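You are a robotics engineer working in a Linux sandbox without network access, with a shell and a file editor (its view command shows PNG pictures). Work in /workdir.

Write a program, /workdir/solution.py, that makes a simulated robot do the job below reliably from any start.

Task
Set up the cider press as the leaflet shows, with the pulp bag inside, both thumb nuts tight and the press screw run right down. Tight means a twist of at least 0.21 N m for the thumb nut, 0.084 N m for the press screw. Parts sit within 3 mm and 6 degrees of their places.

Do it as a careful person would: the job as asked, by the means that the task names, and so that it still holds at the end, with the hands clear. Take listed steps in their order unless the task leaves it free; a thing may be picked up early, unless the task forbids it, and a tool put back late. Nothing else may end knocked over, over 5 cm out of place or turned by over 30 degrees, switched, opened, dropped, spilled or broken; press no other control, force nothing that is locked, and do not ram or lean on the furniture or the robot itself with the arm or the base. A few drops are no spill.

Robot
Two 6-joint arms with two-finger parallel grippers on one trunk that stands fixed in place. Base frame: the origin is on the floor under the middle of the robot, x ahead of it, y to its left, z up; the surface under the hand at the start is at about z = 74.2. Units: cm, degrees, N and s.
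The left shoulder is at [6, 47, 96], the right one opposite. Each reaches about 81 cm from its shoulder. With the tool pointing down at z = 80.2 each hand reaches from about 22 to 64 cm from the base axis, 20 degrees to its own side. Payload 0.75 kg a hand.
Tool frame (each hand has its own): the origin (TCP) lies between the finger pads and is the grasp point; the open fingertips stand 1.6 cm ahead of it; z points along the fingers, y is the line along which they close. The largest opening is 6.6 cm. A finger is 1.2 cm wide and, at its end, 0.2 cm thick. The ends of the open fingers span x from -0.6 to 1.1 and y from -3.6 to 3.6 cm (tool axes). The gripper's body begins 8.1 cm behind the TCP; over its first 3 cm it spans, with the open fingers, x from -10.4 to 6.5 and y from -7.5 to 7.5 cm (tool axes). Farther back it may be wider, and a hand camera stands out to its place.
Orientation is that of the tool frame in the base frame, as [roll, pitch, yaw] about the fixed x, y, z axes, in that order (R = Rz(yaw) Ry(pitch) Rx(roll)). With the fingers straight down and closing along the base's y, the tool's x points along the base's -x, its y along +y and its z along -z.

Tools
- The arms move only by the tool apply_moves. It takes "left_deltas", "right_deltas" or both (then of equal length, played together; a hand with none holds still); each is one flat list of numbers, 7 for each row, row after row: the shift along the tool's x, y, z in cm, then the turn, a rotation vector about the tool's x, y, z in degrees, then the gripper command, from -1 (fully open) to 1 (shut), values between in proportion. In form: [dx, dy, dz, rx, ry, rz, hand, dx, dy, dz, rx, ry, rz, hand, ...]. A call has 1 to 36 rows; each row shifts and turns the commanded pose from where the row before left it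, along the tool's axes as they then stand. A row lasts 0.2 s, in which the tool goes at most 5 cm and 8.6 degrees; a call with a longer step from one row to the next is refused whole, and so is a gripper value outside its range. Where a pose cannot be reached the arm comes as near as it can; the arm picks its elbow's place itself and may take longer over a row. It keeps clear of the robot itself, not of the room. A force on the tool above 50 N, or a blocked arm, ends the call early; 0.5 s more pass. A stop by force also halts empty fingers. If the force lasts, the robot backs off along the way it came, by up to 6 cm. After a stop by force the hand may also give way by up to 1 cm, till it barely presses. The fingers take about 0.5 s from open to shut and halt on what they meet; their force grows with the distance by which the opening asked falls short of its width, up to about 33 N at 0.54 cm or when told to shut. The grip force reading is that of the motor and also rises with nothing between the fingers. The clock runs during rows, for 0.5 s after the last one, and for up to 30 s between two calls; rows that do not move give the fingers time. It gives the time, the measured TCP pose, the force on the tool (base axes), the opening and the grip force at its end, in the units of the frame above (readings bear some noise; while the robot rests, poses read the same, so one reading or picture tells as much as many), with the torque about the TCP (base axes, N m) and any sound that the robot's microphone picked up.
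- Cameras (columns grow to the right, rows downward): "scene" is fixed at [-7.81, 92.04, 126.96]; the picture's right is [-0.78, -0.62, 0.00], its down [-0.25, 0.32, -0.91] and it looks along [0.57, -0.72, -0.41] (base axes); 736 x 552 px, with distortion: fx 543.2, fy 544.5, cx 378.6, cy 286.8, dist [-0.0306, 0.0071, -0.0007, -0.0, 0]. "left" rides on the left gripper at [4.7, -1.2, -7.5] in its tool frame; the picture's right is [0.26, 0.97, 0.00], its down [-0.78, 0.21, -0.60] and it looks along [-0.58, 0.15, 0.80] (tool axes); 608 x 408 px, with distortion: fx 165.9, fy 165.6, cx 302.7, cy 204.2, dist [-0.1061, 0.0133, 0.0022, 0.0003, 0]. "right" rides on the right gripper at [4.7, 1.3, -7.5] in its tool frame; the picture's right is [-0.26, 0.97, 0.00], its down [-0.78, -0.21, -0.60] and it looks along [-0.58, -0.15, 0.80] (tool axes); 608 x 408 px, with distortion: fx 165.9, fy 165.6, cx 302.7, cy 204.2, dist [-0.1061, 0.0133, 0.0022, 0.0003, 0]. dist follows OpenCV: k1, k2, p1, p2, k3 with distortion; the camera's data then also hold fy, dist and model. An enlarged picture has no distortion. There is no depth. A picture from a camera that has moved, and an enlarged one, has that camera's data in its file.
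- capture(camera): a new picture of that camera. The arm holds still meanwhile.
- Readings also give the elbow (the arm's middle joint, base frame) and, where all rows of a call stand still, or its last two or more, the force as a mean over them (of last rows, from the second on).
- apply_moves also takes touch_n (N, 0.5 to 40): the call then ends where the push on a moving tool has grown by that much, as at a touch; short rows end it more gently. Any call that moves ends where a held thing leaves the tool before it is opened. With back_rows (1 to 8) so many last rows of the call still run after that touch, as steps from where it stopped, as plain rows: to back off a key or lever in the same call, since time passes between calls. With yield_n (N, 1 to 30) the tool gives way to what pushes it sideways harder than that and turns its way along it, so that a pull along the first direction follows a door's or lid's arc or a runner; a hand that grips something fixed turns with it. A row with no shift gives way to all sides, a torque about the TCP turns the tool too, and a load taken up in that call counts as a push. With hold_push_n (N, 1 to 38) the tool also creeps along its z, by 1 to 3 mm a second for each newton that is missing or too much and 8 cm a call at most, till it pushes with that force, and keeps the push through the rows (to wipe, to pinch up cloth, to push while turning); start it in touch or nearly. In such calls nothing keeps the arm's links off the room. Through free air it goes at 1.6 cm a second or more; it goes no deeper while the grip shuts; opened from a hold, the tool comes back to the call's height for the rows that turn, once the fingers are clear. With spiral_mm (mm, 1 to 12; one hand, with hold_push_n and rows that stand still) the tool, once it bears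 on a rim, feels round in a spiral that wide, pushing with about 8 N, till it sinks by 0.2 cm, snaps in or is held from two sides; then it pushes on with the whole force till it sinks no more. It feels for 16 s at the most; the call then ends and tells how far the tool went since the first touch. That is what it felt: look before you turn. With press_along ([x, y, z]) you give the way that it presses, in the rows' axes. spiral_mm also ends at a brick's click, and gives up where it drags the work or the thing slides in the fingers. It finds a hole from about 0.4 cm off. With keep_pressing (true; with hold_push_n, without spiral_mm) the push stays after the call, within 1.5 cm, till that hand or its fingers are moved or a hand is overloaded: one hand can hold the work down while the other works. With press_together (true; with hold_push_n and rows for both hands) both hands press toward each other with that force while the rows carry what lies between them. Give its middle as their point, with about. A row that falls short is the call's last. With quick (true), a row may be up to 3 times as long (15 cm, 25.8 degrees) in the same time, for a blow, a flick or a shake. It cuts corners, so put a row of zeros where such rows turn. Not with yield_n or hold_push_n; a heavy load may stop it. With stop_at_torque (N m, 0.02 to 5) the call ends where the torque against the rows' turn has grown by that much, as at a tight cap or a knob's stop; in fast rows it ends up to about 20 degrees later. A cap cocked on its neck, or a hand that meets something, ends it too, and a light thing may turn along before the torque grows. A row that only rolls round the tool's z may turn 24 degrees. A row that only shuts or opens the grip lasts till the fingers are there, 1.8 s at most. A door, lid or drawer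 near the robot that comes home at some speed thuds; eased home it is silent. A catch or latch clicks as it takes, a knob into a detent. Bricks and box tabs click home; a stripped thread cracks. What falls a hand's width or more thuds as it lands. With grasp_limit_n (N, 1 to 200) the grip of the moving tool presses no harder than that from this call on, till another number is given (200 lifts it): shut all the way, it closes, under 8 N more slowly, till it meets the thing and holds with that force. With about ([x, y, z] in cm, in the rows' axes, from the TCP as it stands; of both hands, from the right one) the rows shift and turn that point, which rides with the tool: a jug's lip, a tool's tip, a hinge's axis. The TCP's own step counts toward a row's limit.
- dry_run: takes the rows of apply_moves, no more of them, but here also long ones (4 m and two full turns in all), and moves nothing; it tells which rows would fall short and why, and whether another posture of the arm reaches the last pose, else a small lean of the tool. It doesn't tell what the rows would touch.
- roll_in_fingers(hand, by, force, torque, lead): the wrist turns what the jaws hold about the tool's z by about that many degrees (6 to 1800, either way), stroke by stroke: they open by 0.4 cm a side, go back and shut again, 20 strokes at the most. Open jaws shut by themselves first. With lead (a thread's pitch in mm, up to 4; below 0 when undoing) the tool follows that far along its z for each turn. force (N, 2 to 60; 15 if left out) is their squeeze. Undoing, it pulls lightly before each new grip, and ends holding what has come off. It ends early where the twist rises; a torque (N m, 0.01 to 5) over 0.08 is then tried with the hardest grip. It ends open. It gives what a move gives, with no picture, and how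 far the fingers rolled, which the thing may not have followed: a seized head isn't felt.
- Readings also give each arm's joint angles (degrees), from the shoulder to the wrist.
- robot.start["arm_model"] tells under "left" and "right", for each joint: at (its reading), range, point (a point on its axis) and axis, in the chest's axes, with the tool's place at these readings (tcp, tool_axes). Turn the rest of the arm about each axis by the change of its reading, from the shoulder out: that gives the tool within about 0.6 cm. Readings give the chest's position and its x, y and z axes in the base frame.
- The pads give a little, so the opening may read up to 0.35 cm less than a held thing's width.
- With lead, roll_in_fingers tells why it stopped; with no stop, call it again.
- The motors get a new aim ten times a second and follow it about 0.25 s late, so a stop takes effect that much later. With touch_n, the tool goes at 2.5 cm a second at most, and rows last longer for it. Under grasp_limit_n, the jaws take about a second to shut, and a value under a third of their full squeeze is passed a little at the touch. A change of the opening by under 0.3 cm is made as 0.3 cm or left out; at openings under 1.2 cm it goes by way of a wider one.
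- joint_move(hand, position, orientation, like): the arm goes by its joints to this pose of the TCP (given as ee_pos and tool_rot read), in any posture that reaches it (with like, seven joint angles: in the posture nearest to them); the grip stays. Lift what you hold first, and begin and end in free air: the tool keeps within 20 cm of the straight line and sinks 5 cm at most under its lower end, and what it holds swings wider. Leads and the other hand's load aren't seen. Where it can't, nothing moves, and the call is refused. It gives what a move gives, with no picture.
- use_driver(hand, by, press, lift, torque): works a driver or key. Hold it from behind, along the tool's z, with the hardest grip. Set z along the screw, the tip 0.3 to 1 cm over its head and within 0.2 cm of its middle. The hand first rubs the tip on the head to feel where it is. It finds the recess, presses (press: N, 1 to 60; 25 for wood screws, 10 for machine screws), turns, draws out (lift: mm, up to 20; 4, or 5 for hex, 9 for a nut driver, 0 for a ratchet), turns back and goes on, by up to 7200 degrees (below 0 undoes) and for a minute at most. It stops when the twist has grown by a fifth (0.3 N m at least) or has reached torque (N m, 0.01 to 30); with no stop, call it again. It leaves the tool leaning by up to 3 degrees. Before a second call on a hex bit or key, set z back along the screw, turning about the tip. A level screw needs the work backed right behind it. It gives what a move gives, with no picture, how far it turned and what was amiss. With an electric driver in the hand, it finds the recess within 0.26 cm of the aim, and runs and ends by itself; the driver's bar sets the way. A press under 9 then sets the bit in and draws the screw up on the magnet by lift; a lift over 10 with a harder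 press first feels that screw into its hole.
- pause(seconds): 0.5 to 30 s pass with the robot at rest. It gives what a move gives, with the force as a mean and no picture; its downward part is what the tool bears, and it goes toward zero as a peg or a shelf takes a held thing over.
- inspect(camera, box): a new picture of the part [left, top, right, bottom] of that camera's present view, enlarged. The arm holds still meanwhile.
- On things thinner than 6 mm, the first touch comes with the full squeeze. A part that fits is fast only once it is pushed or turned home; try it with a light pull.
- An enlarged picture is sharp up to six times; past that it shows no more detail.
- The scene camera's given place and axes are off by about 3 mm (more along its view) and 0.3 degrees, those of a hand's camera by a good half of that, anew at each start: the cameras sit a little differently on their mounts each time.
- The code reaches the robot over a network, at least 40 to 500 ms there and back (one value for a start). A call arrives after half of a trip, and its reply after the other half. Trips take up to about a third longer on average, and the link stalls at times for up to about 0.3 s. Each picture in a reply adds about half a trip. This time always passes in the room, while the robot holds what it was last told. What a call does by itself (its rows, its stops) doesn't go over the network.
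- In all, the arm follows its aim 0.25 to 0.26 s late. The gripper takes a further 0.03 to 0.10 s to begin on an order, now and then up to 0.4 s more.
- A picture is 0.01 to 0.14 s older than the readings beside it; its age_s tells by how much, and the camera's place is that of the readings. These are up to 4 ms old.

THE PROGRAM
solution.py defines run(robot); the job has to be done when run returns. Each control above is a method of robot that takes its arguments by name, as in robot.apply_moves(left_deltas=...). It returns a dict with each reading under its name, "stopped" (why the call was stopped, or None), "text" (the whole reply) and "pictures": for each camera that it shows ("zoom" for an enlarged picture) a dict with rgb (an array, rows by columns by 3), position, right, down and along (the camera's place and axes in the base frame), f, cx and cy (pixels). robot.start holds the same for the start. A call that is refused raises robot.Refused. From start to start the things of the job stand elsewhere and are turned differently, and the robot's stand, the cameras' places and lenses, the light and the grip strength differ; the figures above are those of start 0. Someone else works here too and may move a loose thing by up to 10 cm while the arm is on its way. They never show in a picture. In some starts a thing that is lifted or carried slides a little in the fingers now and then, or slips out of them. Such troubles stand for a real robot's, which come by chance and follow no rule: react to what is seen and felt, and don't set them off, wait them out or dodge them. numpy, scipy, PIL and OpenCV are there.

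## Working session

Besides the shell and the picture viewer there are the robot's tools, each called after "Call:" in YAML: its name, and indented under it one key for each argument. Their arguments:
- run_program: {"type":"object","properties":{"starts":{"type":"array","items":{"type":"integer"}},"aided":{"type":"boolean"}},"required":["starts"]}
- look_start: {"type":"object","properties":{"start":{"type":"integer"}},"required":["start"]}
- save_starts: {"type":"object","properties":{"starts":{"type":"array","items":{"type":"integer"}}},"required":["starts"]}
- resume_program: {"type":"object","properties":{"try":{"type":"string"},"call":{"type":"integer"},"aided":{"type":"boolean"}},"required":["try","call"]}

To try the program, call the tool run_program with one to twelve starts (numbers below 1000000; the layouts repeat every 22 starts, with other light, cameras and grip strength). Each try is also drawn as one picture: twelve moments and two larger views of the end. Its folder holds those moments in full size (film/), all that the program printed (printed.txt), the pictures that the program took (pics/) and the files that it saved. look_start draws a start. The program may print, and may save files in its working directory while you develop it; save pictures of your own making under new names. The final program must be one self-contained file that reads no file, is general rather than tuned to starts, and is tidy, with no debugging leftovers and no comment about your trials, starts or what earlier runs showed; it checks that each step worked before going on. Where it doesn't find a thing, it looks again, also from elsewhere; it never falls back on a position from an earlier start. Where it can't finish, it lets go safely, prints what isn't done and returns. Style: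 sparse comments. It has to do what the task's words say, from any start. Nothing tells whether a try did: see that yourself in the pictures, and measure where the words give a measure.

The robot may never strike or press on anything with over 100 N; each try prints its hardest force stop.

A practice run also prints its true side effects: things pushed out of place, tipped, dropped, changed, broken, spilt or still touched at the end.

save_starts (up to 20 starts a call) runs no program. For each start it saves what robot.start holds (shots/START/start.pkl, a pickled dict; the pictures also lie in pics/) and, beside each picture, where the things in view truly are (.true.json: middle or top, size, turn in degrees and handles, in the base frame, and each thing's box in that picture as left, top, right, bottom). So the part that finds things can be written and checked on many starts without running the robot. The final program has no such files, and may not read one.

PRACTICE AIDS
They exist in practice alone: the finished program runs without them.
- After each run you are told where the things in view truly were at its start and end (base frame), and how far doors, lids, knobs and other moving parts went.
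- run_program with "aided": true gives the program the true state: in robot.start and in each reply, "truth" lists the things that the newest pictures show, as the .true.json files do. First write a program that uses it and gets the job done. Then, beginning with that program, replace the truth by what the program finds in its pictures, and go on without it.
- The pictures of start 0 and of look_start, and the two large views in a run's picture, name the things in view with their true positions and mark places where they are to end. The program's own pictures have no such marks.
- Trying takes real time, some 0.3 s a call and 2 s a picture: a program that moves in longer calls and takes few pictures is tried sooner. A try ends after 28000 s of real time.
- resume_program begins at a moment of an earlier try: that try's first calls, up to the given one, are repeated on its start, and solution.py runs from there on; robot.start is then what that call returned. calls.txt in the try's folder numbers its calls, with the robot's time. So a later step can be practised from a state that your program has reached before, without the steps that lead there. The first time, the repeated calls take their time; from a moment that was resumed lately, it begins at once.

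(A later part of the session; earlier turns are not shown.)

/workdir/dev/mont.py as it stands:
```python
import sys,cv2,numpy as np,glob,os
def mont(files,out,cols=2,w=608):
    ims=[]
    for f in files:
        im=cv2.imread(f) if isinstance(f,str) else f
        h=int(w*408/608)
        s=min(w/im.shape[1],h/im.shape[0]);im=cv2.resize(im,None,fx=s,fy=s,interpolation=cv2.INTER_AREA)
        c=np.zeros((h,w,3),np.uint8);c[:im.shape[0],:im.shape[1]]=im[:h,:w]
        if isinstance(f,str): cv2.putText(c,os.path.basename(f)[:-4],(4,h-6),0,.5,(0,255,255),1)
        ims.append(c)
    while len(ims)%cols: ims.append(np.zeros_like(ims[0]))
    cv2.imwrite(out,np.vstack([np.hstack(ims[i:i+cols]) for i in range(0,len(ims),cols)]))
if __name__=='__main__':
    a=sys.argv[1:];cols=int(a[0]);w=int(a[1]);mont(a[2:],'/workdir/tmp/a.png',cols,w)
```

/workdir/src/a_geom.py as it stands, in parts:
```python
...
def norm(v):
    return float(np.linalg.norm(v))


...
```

View /workdir/tmp/a.png

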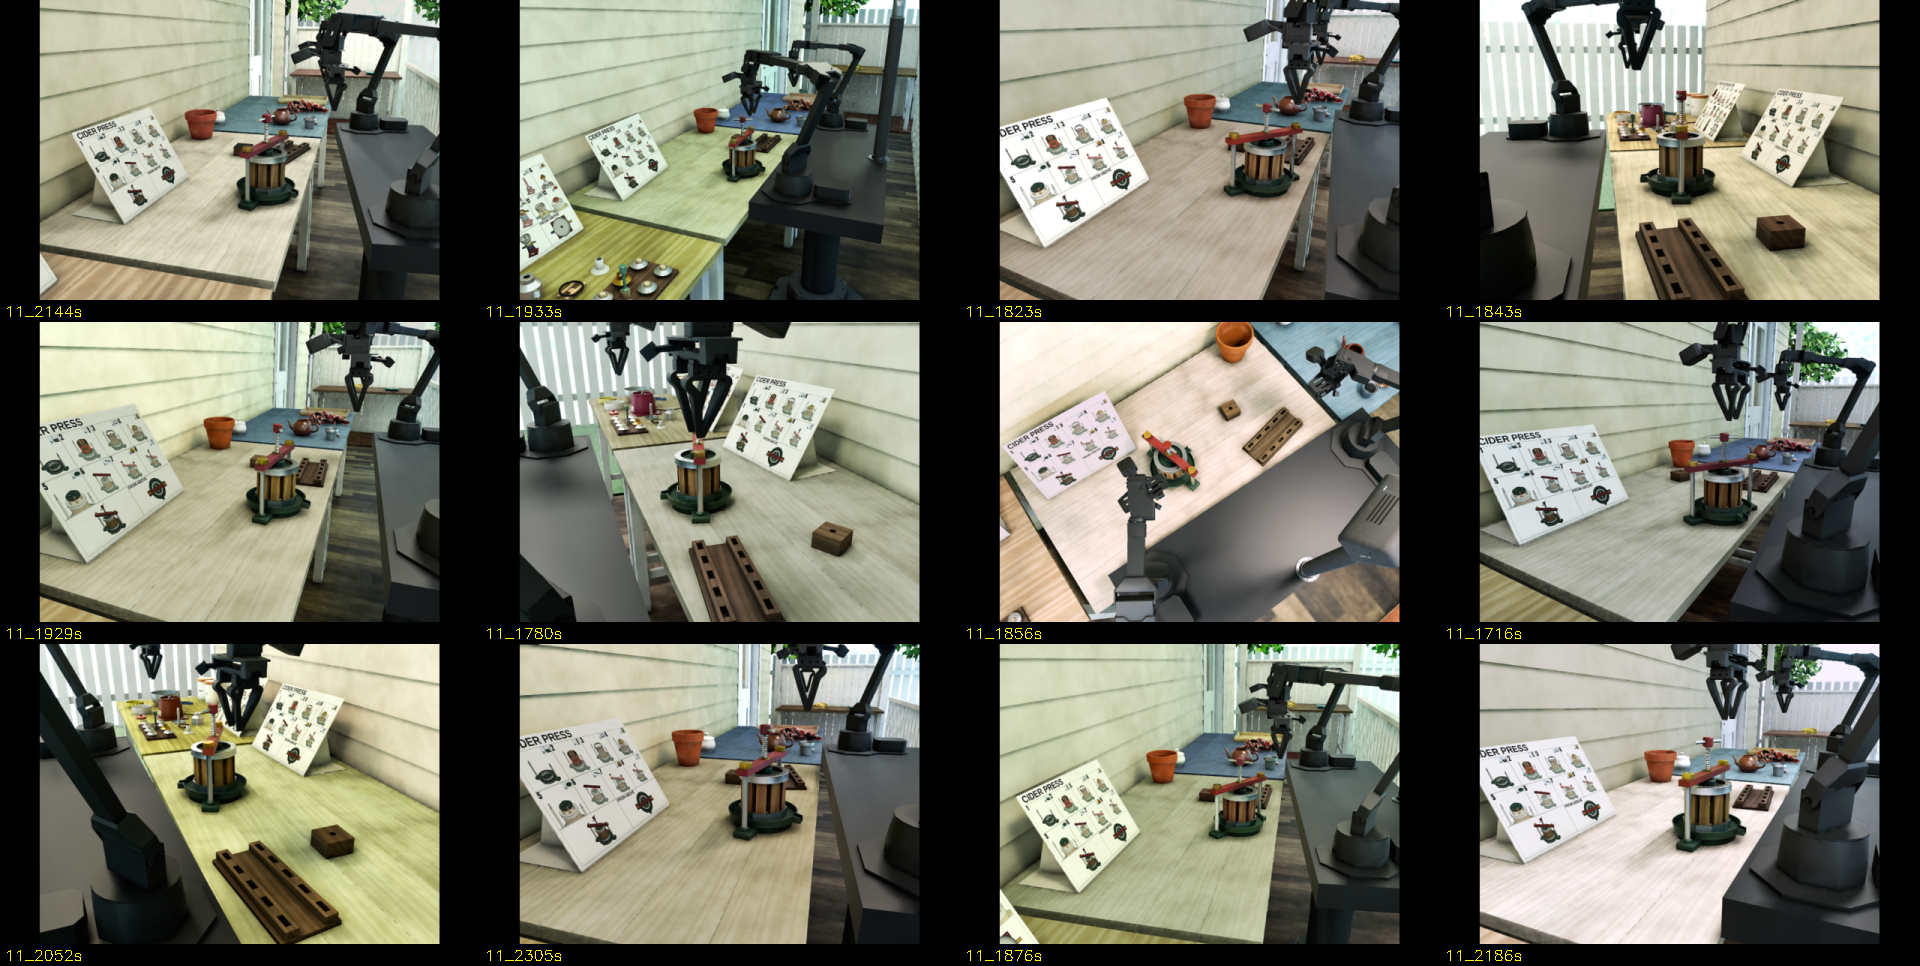

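View /workdir/runs/051_start177/film.png

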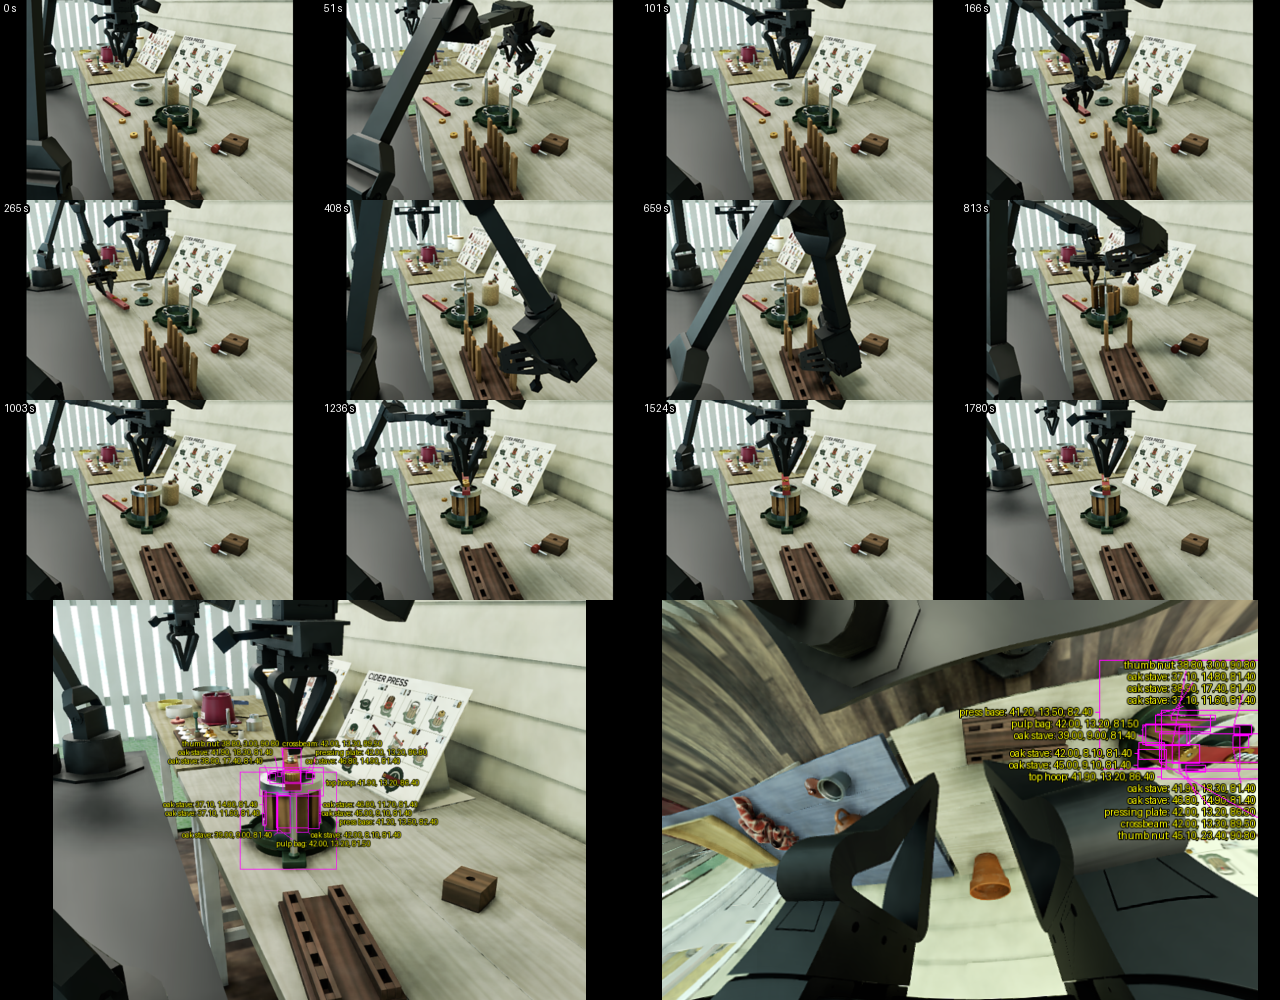

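```bash
cd /workdir && python3 - <<'E'
import numpy as np
D={
20:([(32.7,8.0),(36.7,12.6),(42.4,10.3),(42.0,4.2),(35.9,2.7),(33.4,4.8),(34.0,10.9),(39.9,12.4),(43.2,7.1),(39.2,2.4)],[(38.0,7.5),(37.8,7.6),(38.0,7.5),(38.1,7.6)]),
21:([(32.4,11.7),(32.8,18.3),(39.1,19.9),(42.6,14.4),(38.5,9.4),(35.1,9.6),(31.6,14.9),(35.6,20.1),(41.8,17.7),(41.4,11.2)],[(37.1,14.7),(37.2,14.6),(37.1,14.8),(37.1,14.8)]),
172:([(39.5,16.1),(42.0,22.1),(48.5,21.5),(50.0,15.2),(44.5,11.8),(41.3,13.1),(39.8,19.5),(45.4,22.9),(50.3,18.6),(47.7,12.7)],[(44.9,17.4),(44.8,17.4),(45.0,17.4),(45.0,17.4)]),
173:([(32.3,10.6),(32.4,16.8),(38.2,18.6),(41.8,13.7),(38.2,8.7),(34.9,8.7),(31.4,13.7),(35.0,18.7),(40.8,16.8),(40.8,10.6)],[(36.6,13.7),(36.7,13.6),(36.6,13.6),(36.6,13.8)]),
174:([(31.9,8.0),(36.2,12.5),(41.8,9.9),(41.0,3.7),(34.9,2.6),(32.6,4.9),(33.3,11.0),(39.5,12.1),(42.4,6.7),(38.2,2.1)],[(37.2,7.3),(37.3,7.5),(37.1,7.4),(37.2,7.3)]),
175:([(34.4,12.9),(35.3,19.4),(41.8,20.4),(44.7,14.8),(40.2,10.1),(36.8,10.6),(33.8,16.4),(38.4,21.0),(44.2,18.1),(43.3,11.7)],[(39.3,15.6),(39.3,15.6),(39.2,15.5),(39.3,15.6)]),
176:([(42.3,16.7),(43.0,22.8),(49.0,24.0),(52.0,18.6),(47.8,14.1),(44.7,14.5),(41.7,19.9),(45.9,24.3),(51.4,21.7),(50.6,15.7)],[(46.9,19.2),(46.9,19.2),(46.8,19.2),(46.9,19.2)]),
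177:([(37.1,11.6),(38.9,17.4),(46.8,11.7),(42.0,8.1),(39.0,9.0),(37.1,14.8),(41.9,18.3),(46.8,14.9),(45.0,9.1)],[(41.9,13.2),(42.0,13.2),(42.0,13.2),(42.0,13.3)]),
178:([(37.7,21.4),(43.7,23.1),(47.1,18.0),(43.3,13.1),(37.5,15.3),(36.6,18.4),(40.4,23.2),(46.2,21.1),(46.0,14.9),(40.1,13.3)],[(41.9,18.2),(41.9,18.3),(41.8,18.1),(41.8,18.2)]),
179:([(31.1,8.4),(34.7,13.8),(40.9,12.0),(41.1,5.5),(35.0,3.3),(32.2,5.2),(32.0,11.7),(38.1,13.9),(42.0,8.8),(38.4,3.4)],[(36.5,8.5),(36.4,8.6),(36.5,8.6),(36.6,8.6)]),
180:([(31.9,12.0),(34.7,18.0),(41.2,17.3),(42.5,10.8),(36.8,7.6),(33.6,9.0),(32.3,15.5),(38.1,18.7),(42.9,14.2),(40.1,8.2)],[(37.3,13.2),(37.5,13.2),(37.3,13.1),(37.5,13.0)]),
181:([(41.2,12.8),(39.4,6.6),(33.1,6.4),(31.0,12.5),(36.0,16.4),(39.2,15.5),(41.4,9.4),(36.3,5.5),(31.1,9.2),(32.8,15.3)],[(36.1,10.9),(36.3,10.8),(36.2,11.0),(36.2,10.9)]),
}
for k,(S,P) in D.items():
    S=np.array(S);P=np.array(P)
    c=np.linalg.lstsq(np.c_[2*S,np.ones(len(S))],(S**2).sum(1),rcond=None)[0][:2]
    r=np.linalg.norm(S-c,axis=1)
    print(k,len(S),'stave radial spread mm',round(10*np.ptp(r),1),'hoop/bag/plate/beam mm',np.round(10*np.linalg.norm(P-c,axis=1),1))
E
grep -n -i "force\|stopp" runs/051_start178/calls.txt | cut -c1-220 | grep -v roll_in | head -12; tail -12 runs/051_start177/calls.txt | cut -c1-200; ls runs/051_start177/pics | grep png | tail -6; python3 dev/mont.py 3 600 $(ls runs/051_start177/pics/*.png | sort -V | tail -6)
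```

```text
20 10 stave radial spread mm 0.8 hoop/bag/plate/beam mm [0.5 1.8 0.5 1.8]
21 10 stave radial spread mm 1.0 hoop/bag/plate/beam mm [0.5 1.8 0.5 0.5]
172 10 stave radial spread mm 1.2 hoop/bag/plate/beam mm [0.4 0.8 1.3 1.3]
173 10 stave radial spread mm 1.0 hoop/bag/plate/beam mm [0.4 1.4 0.7 1.3]
174 10 stave radial spread mm 1.5 hoop/bag/plate/beam mm [0.5 1.9 1.  0.5]
175 10 stave radial spread mm 0.8 hoop/bag/plate/beam mm [0.8 0.8 0.7 0.8]
176 10 stave radial spread mm 0.9 hoop/bag/plate/beam mm [0.7 0.7 0.5 0.7]
177 9 stave radial spread mm 0.9 hoop/bag/plate/beam mm [0.4 0.6 0.6 1. ]
178 10 stave radial spread mm 0.9 hoop/bag/plate/beam mm [0.4 1.2 1.  0.7]
179 10 stave radial spread mm 0.7 hoop/bag/plate/beam mm [1.1 1.5 0.5 0.5]
180 10 stave radial spread mm 0.7 hoop/bag/plate/beam mm [1.2 1.1 1.1 1.7]
181 10 stave radial spread mm 1.4 hoop/bag/plate/beam mm [0.9 2.  0.5 0.7]
1055 1765.6 s apply_moves
1056 1766.4 s apply_moves
1057 1767.2 s apply_moves
1058 1768.0 s apply_moves
1059 1768.8 s apply_moves
1060 1769.6 s apply_moves
1061 1770.4 s apply_moves
1062 1771.1 s apply_moves
1063 1772.1 s apply_moves
1064 1773.9 s apply_moves
1065 1774.2 s inspect
1066 1780.2 s apply_moves
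948_zoom.png
957_zoom.png
966_zoom.png
977_zoom.png
986_zoom.png
995_zoom.png
```

```bash
cd /workdir && cat runs/051_start178/printed.txt | tail; grep -v -E "^[0-9]+ [0-9.]+ s (apply_moves|inspect|capture|joint_move|dry_run|pause|roll_in_fingers)$" runs/051_start178/calls.txt | head; cmp solution.py runs/051_start177/solution.py && echo same; grep -n -E "open\(|log\(|pickle|truth|imwrite|np\.load|np\.save" solution.py | head; grep -n "^import\|^from" solution.py
```

```text
the right hand met something.
The press is set up.
same
1074:        r, g, b = np.moveaxis(np.log((self.view.sample(self.soft, uv) + 4.0) / self.white), -1, 0)
6:from itertools import product
8:import cv2
9:import numpy as np
10:from scipy.cluster.vq import kmeans2, vq
11:from scipy.linalg import block_diag, eigvalsh
12:from scipy.spatial import ConvexHull
13:from scipy.spatial.transform import Rotation
```

View /workdir/tmp/a.png

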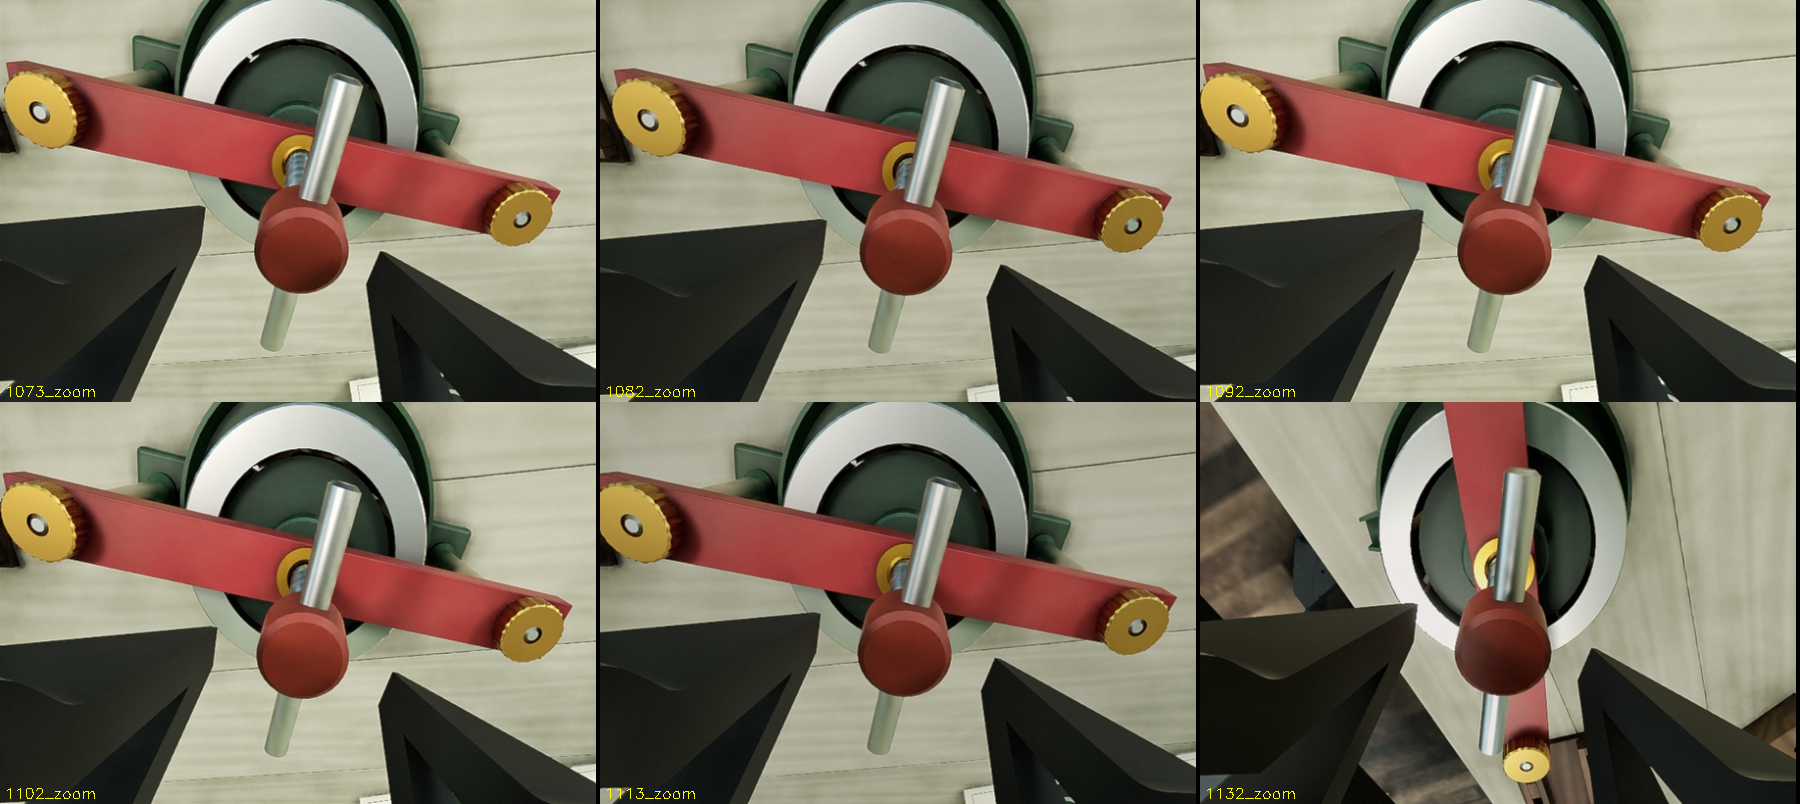

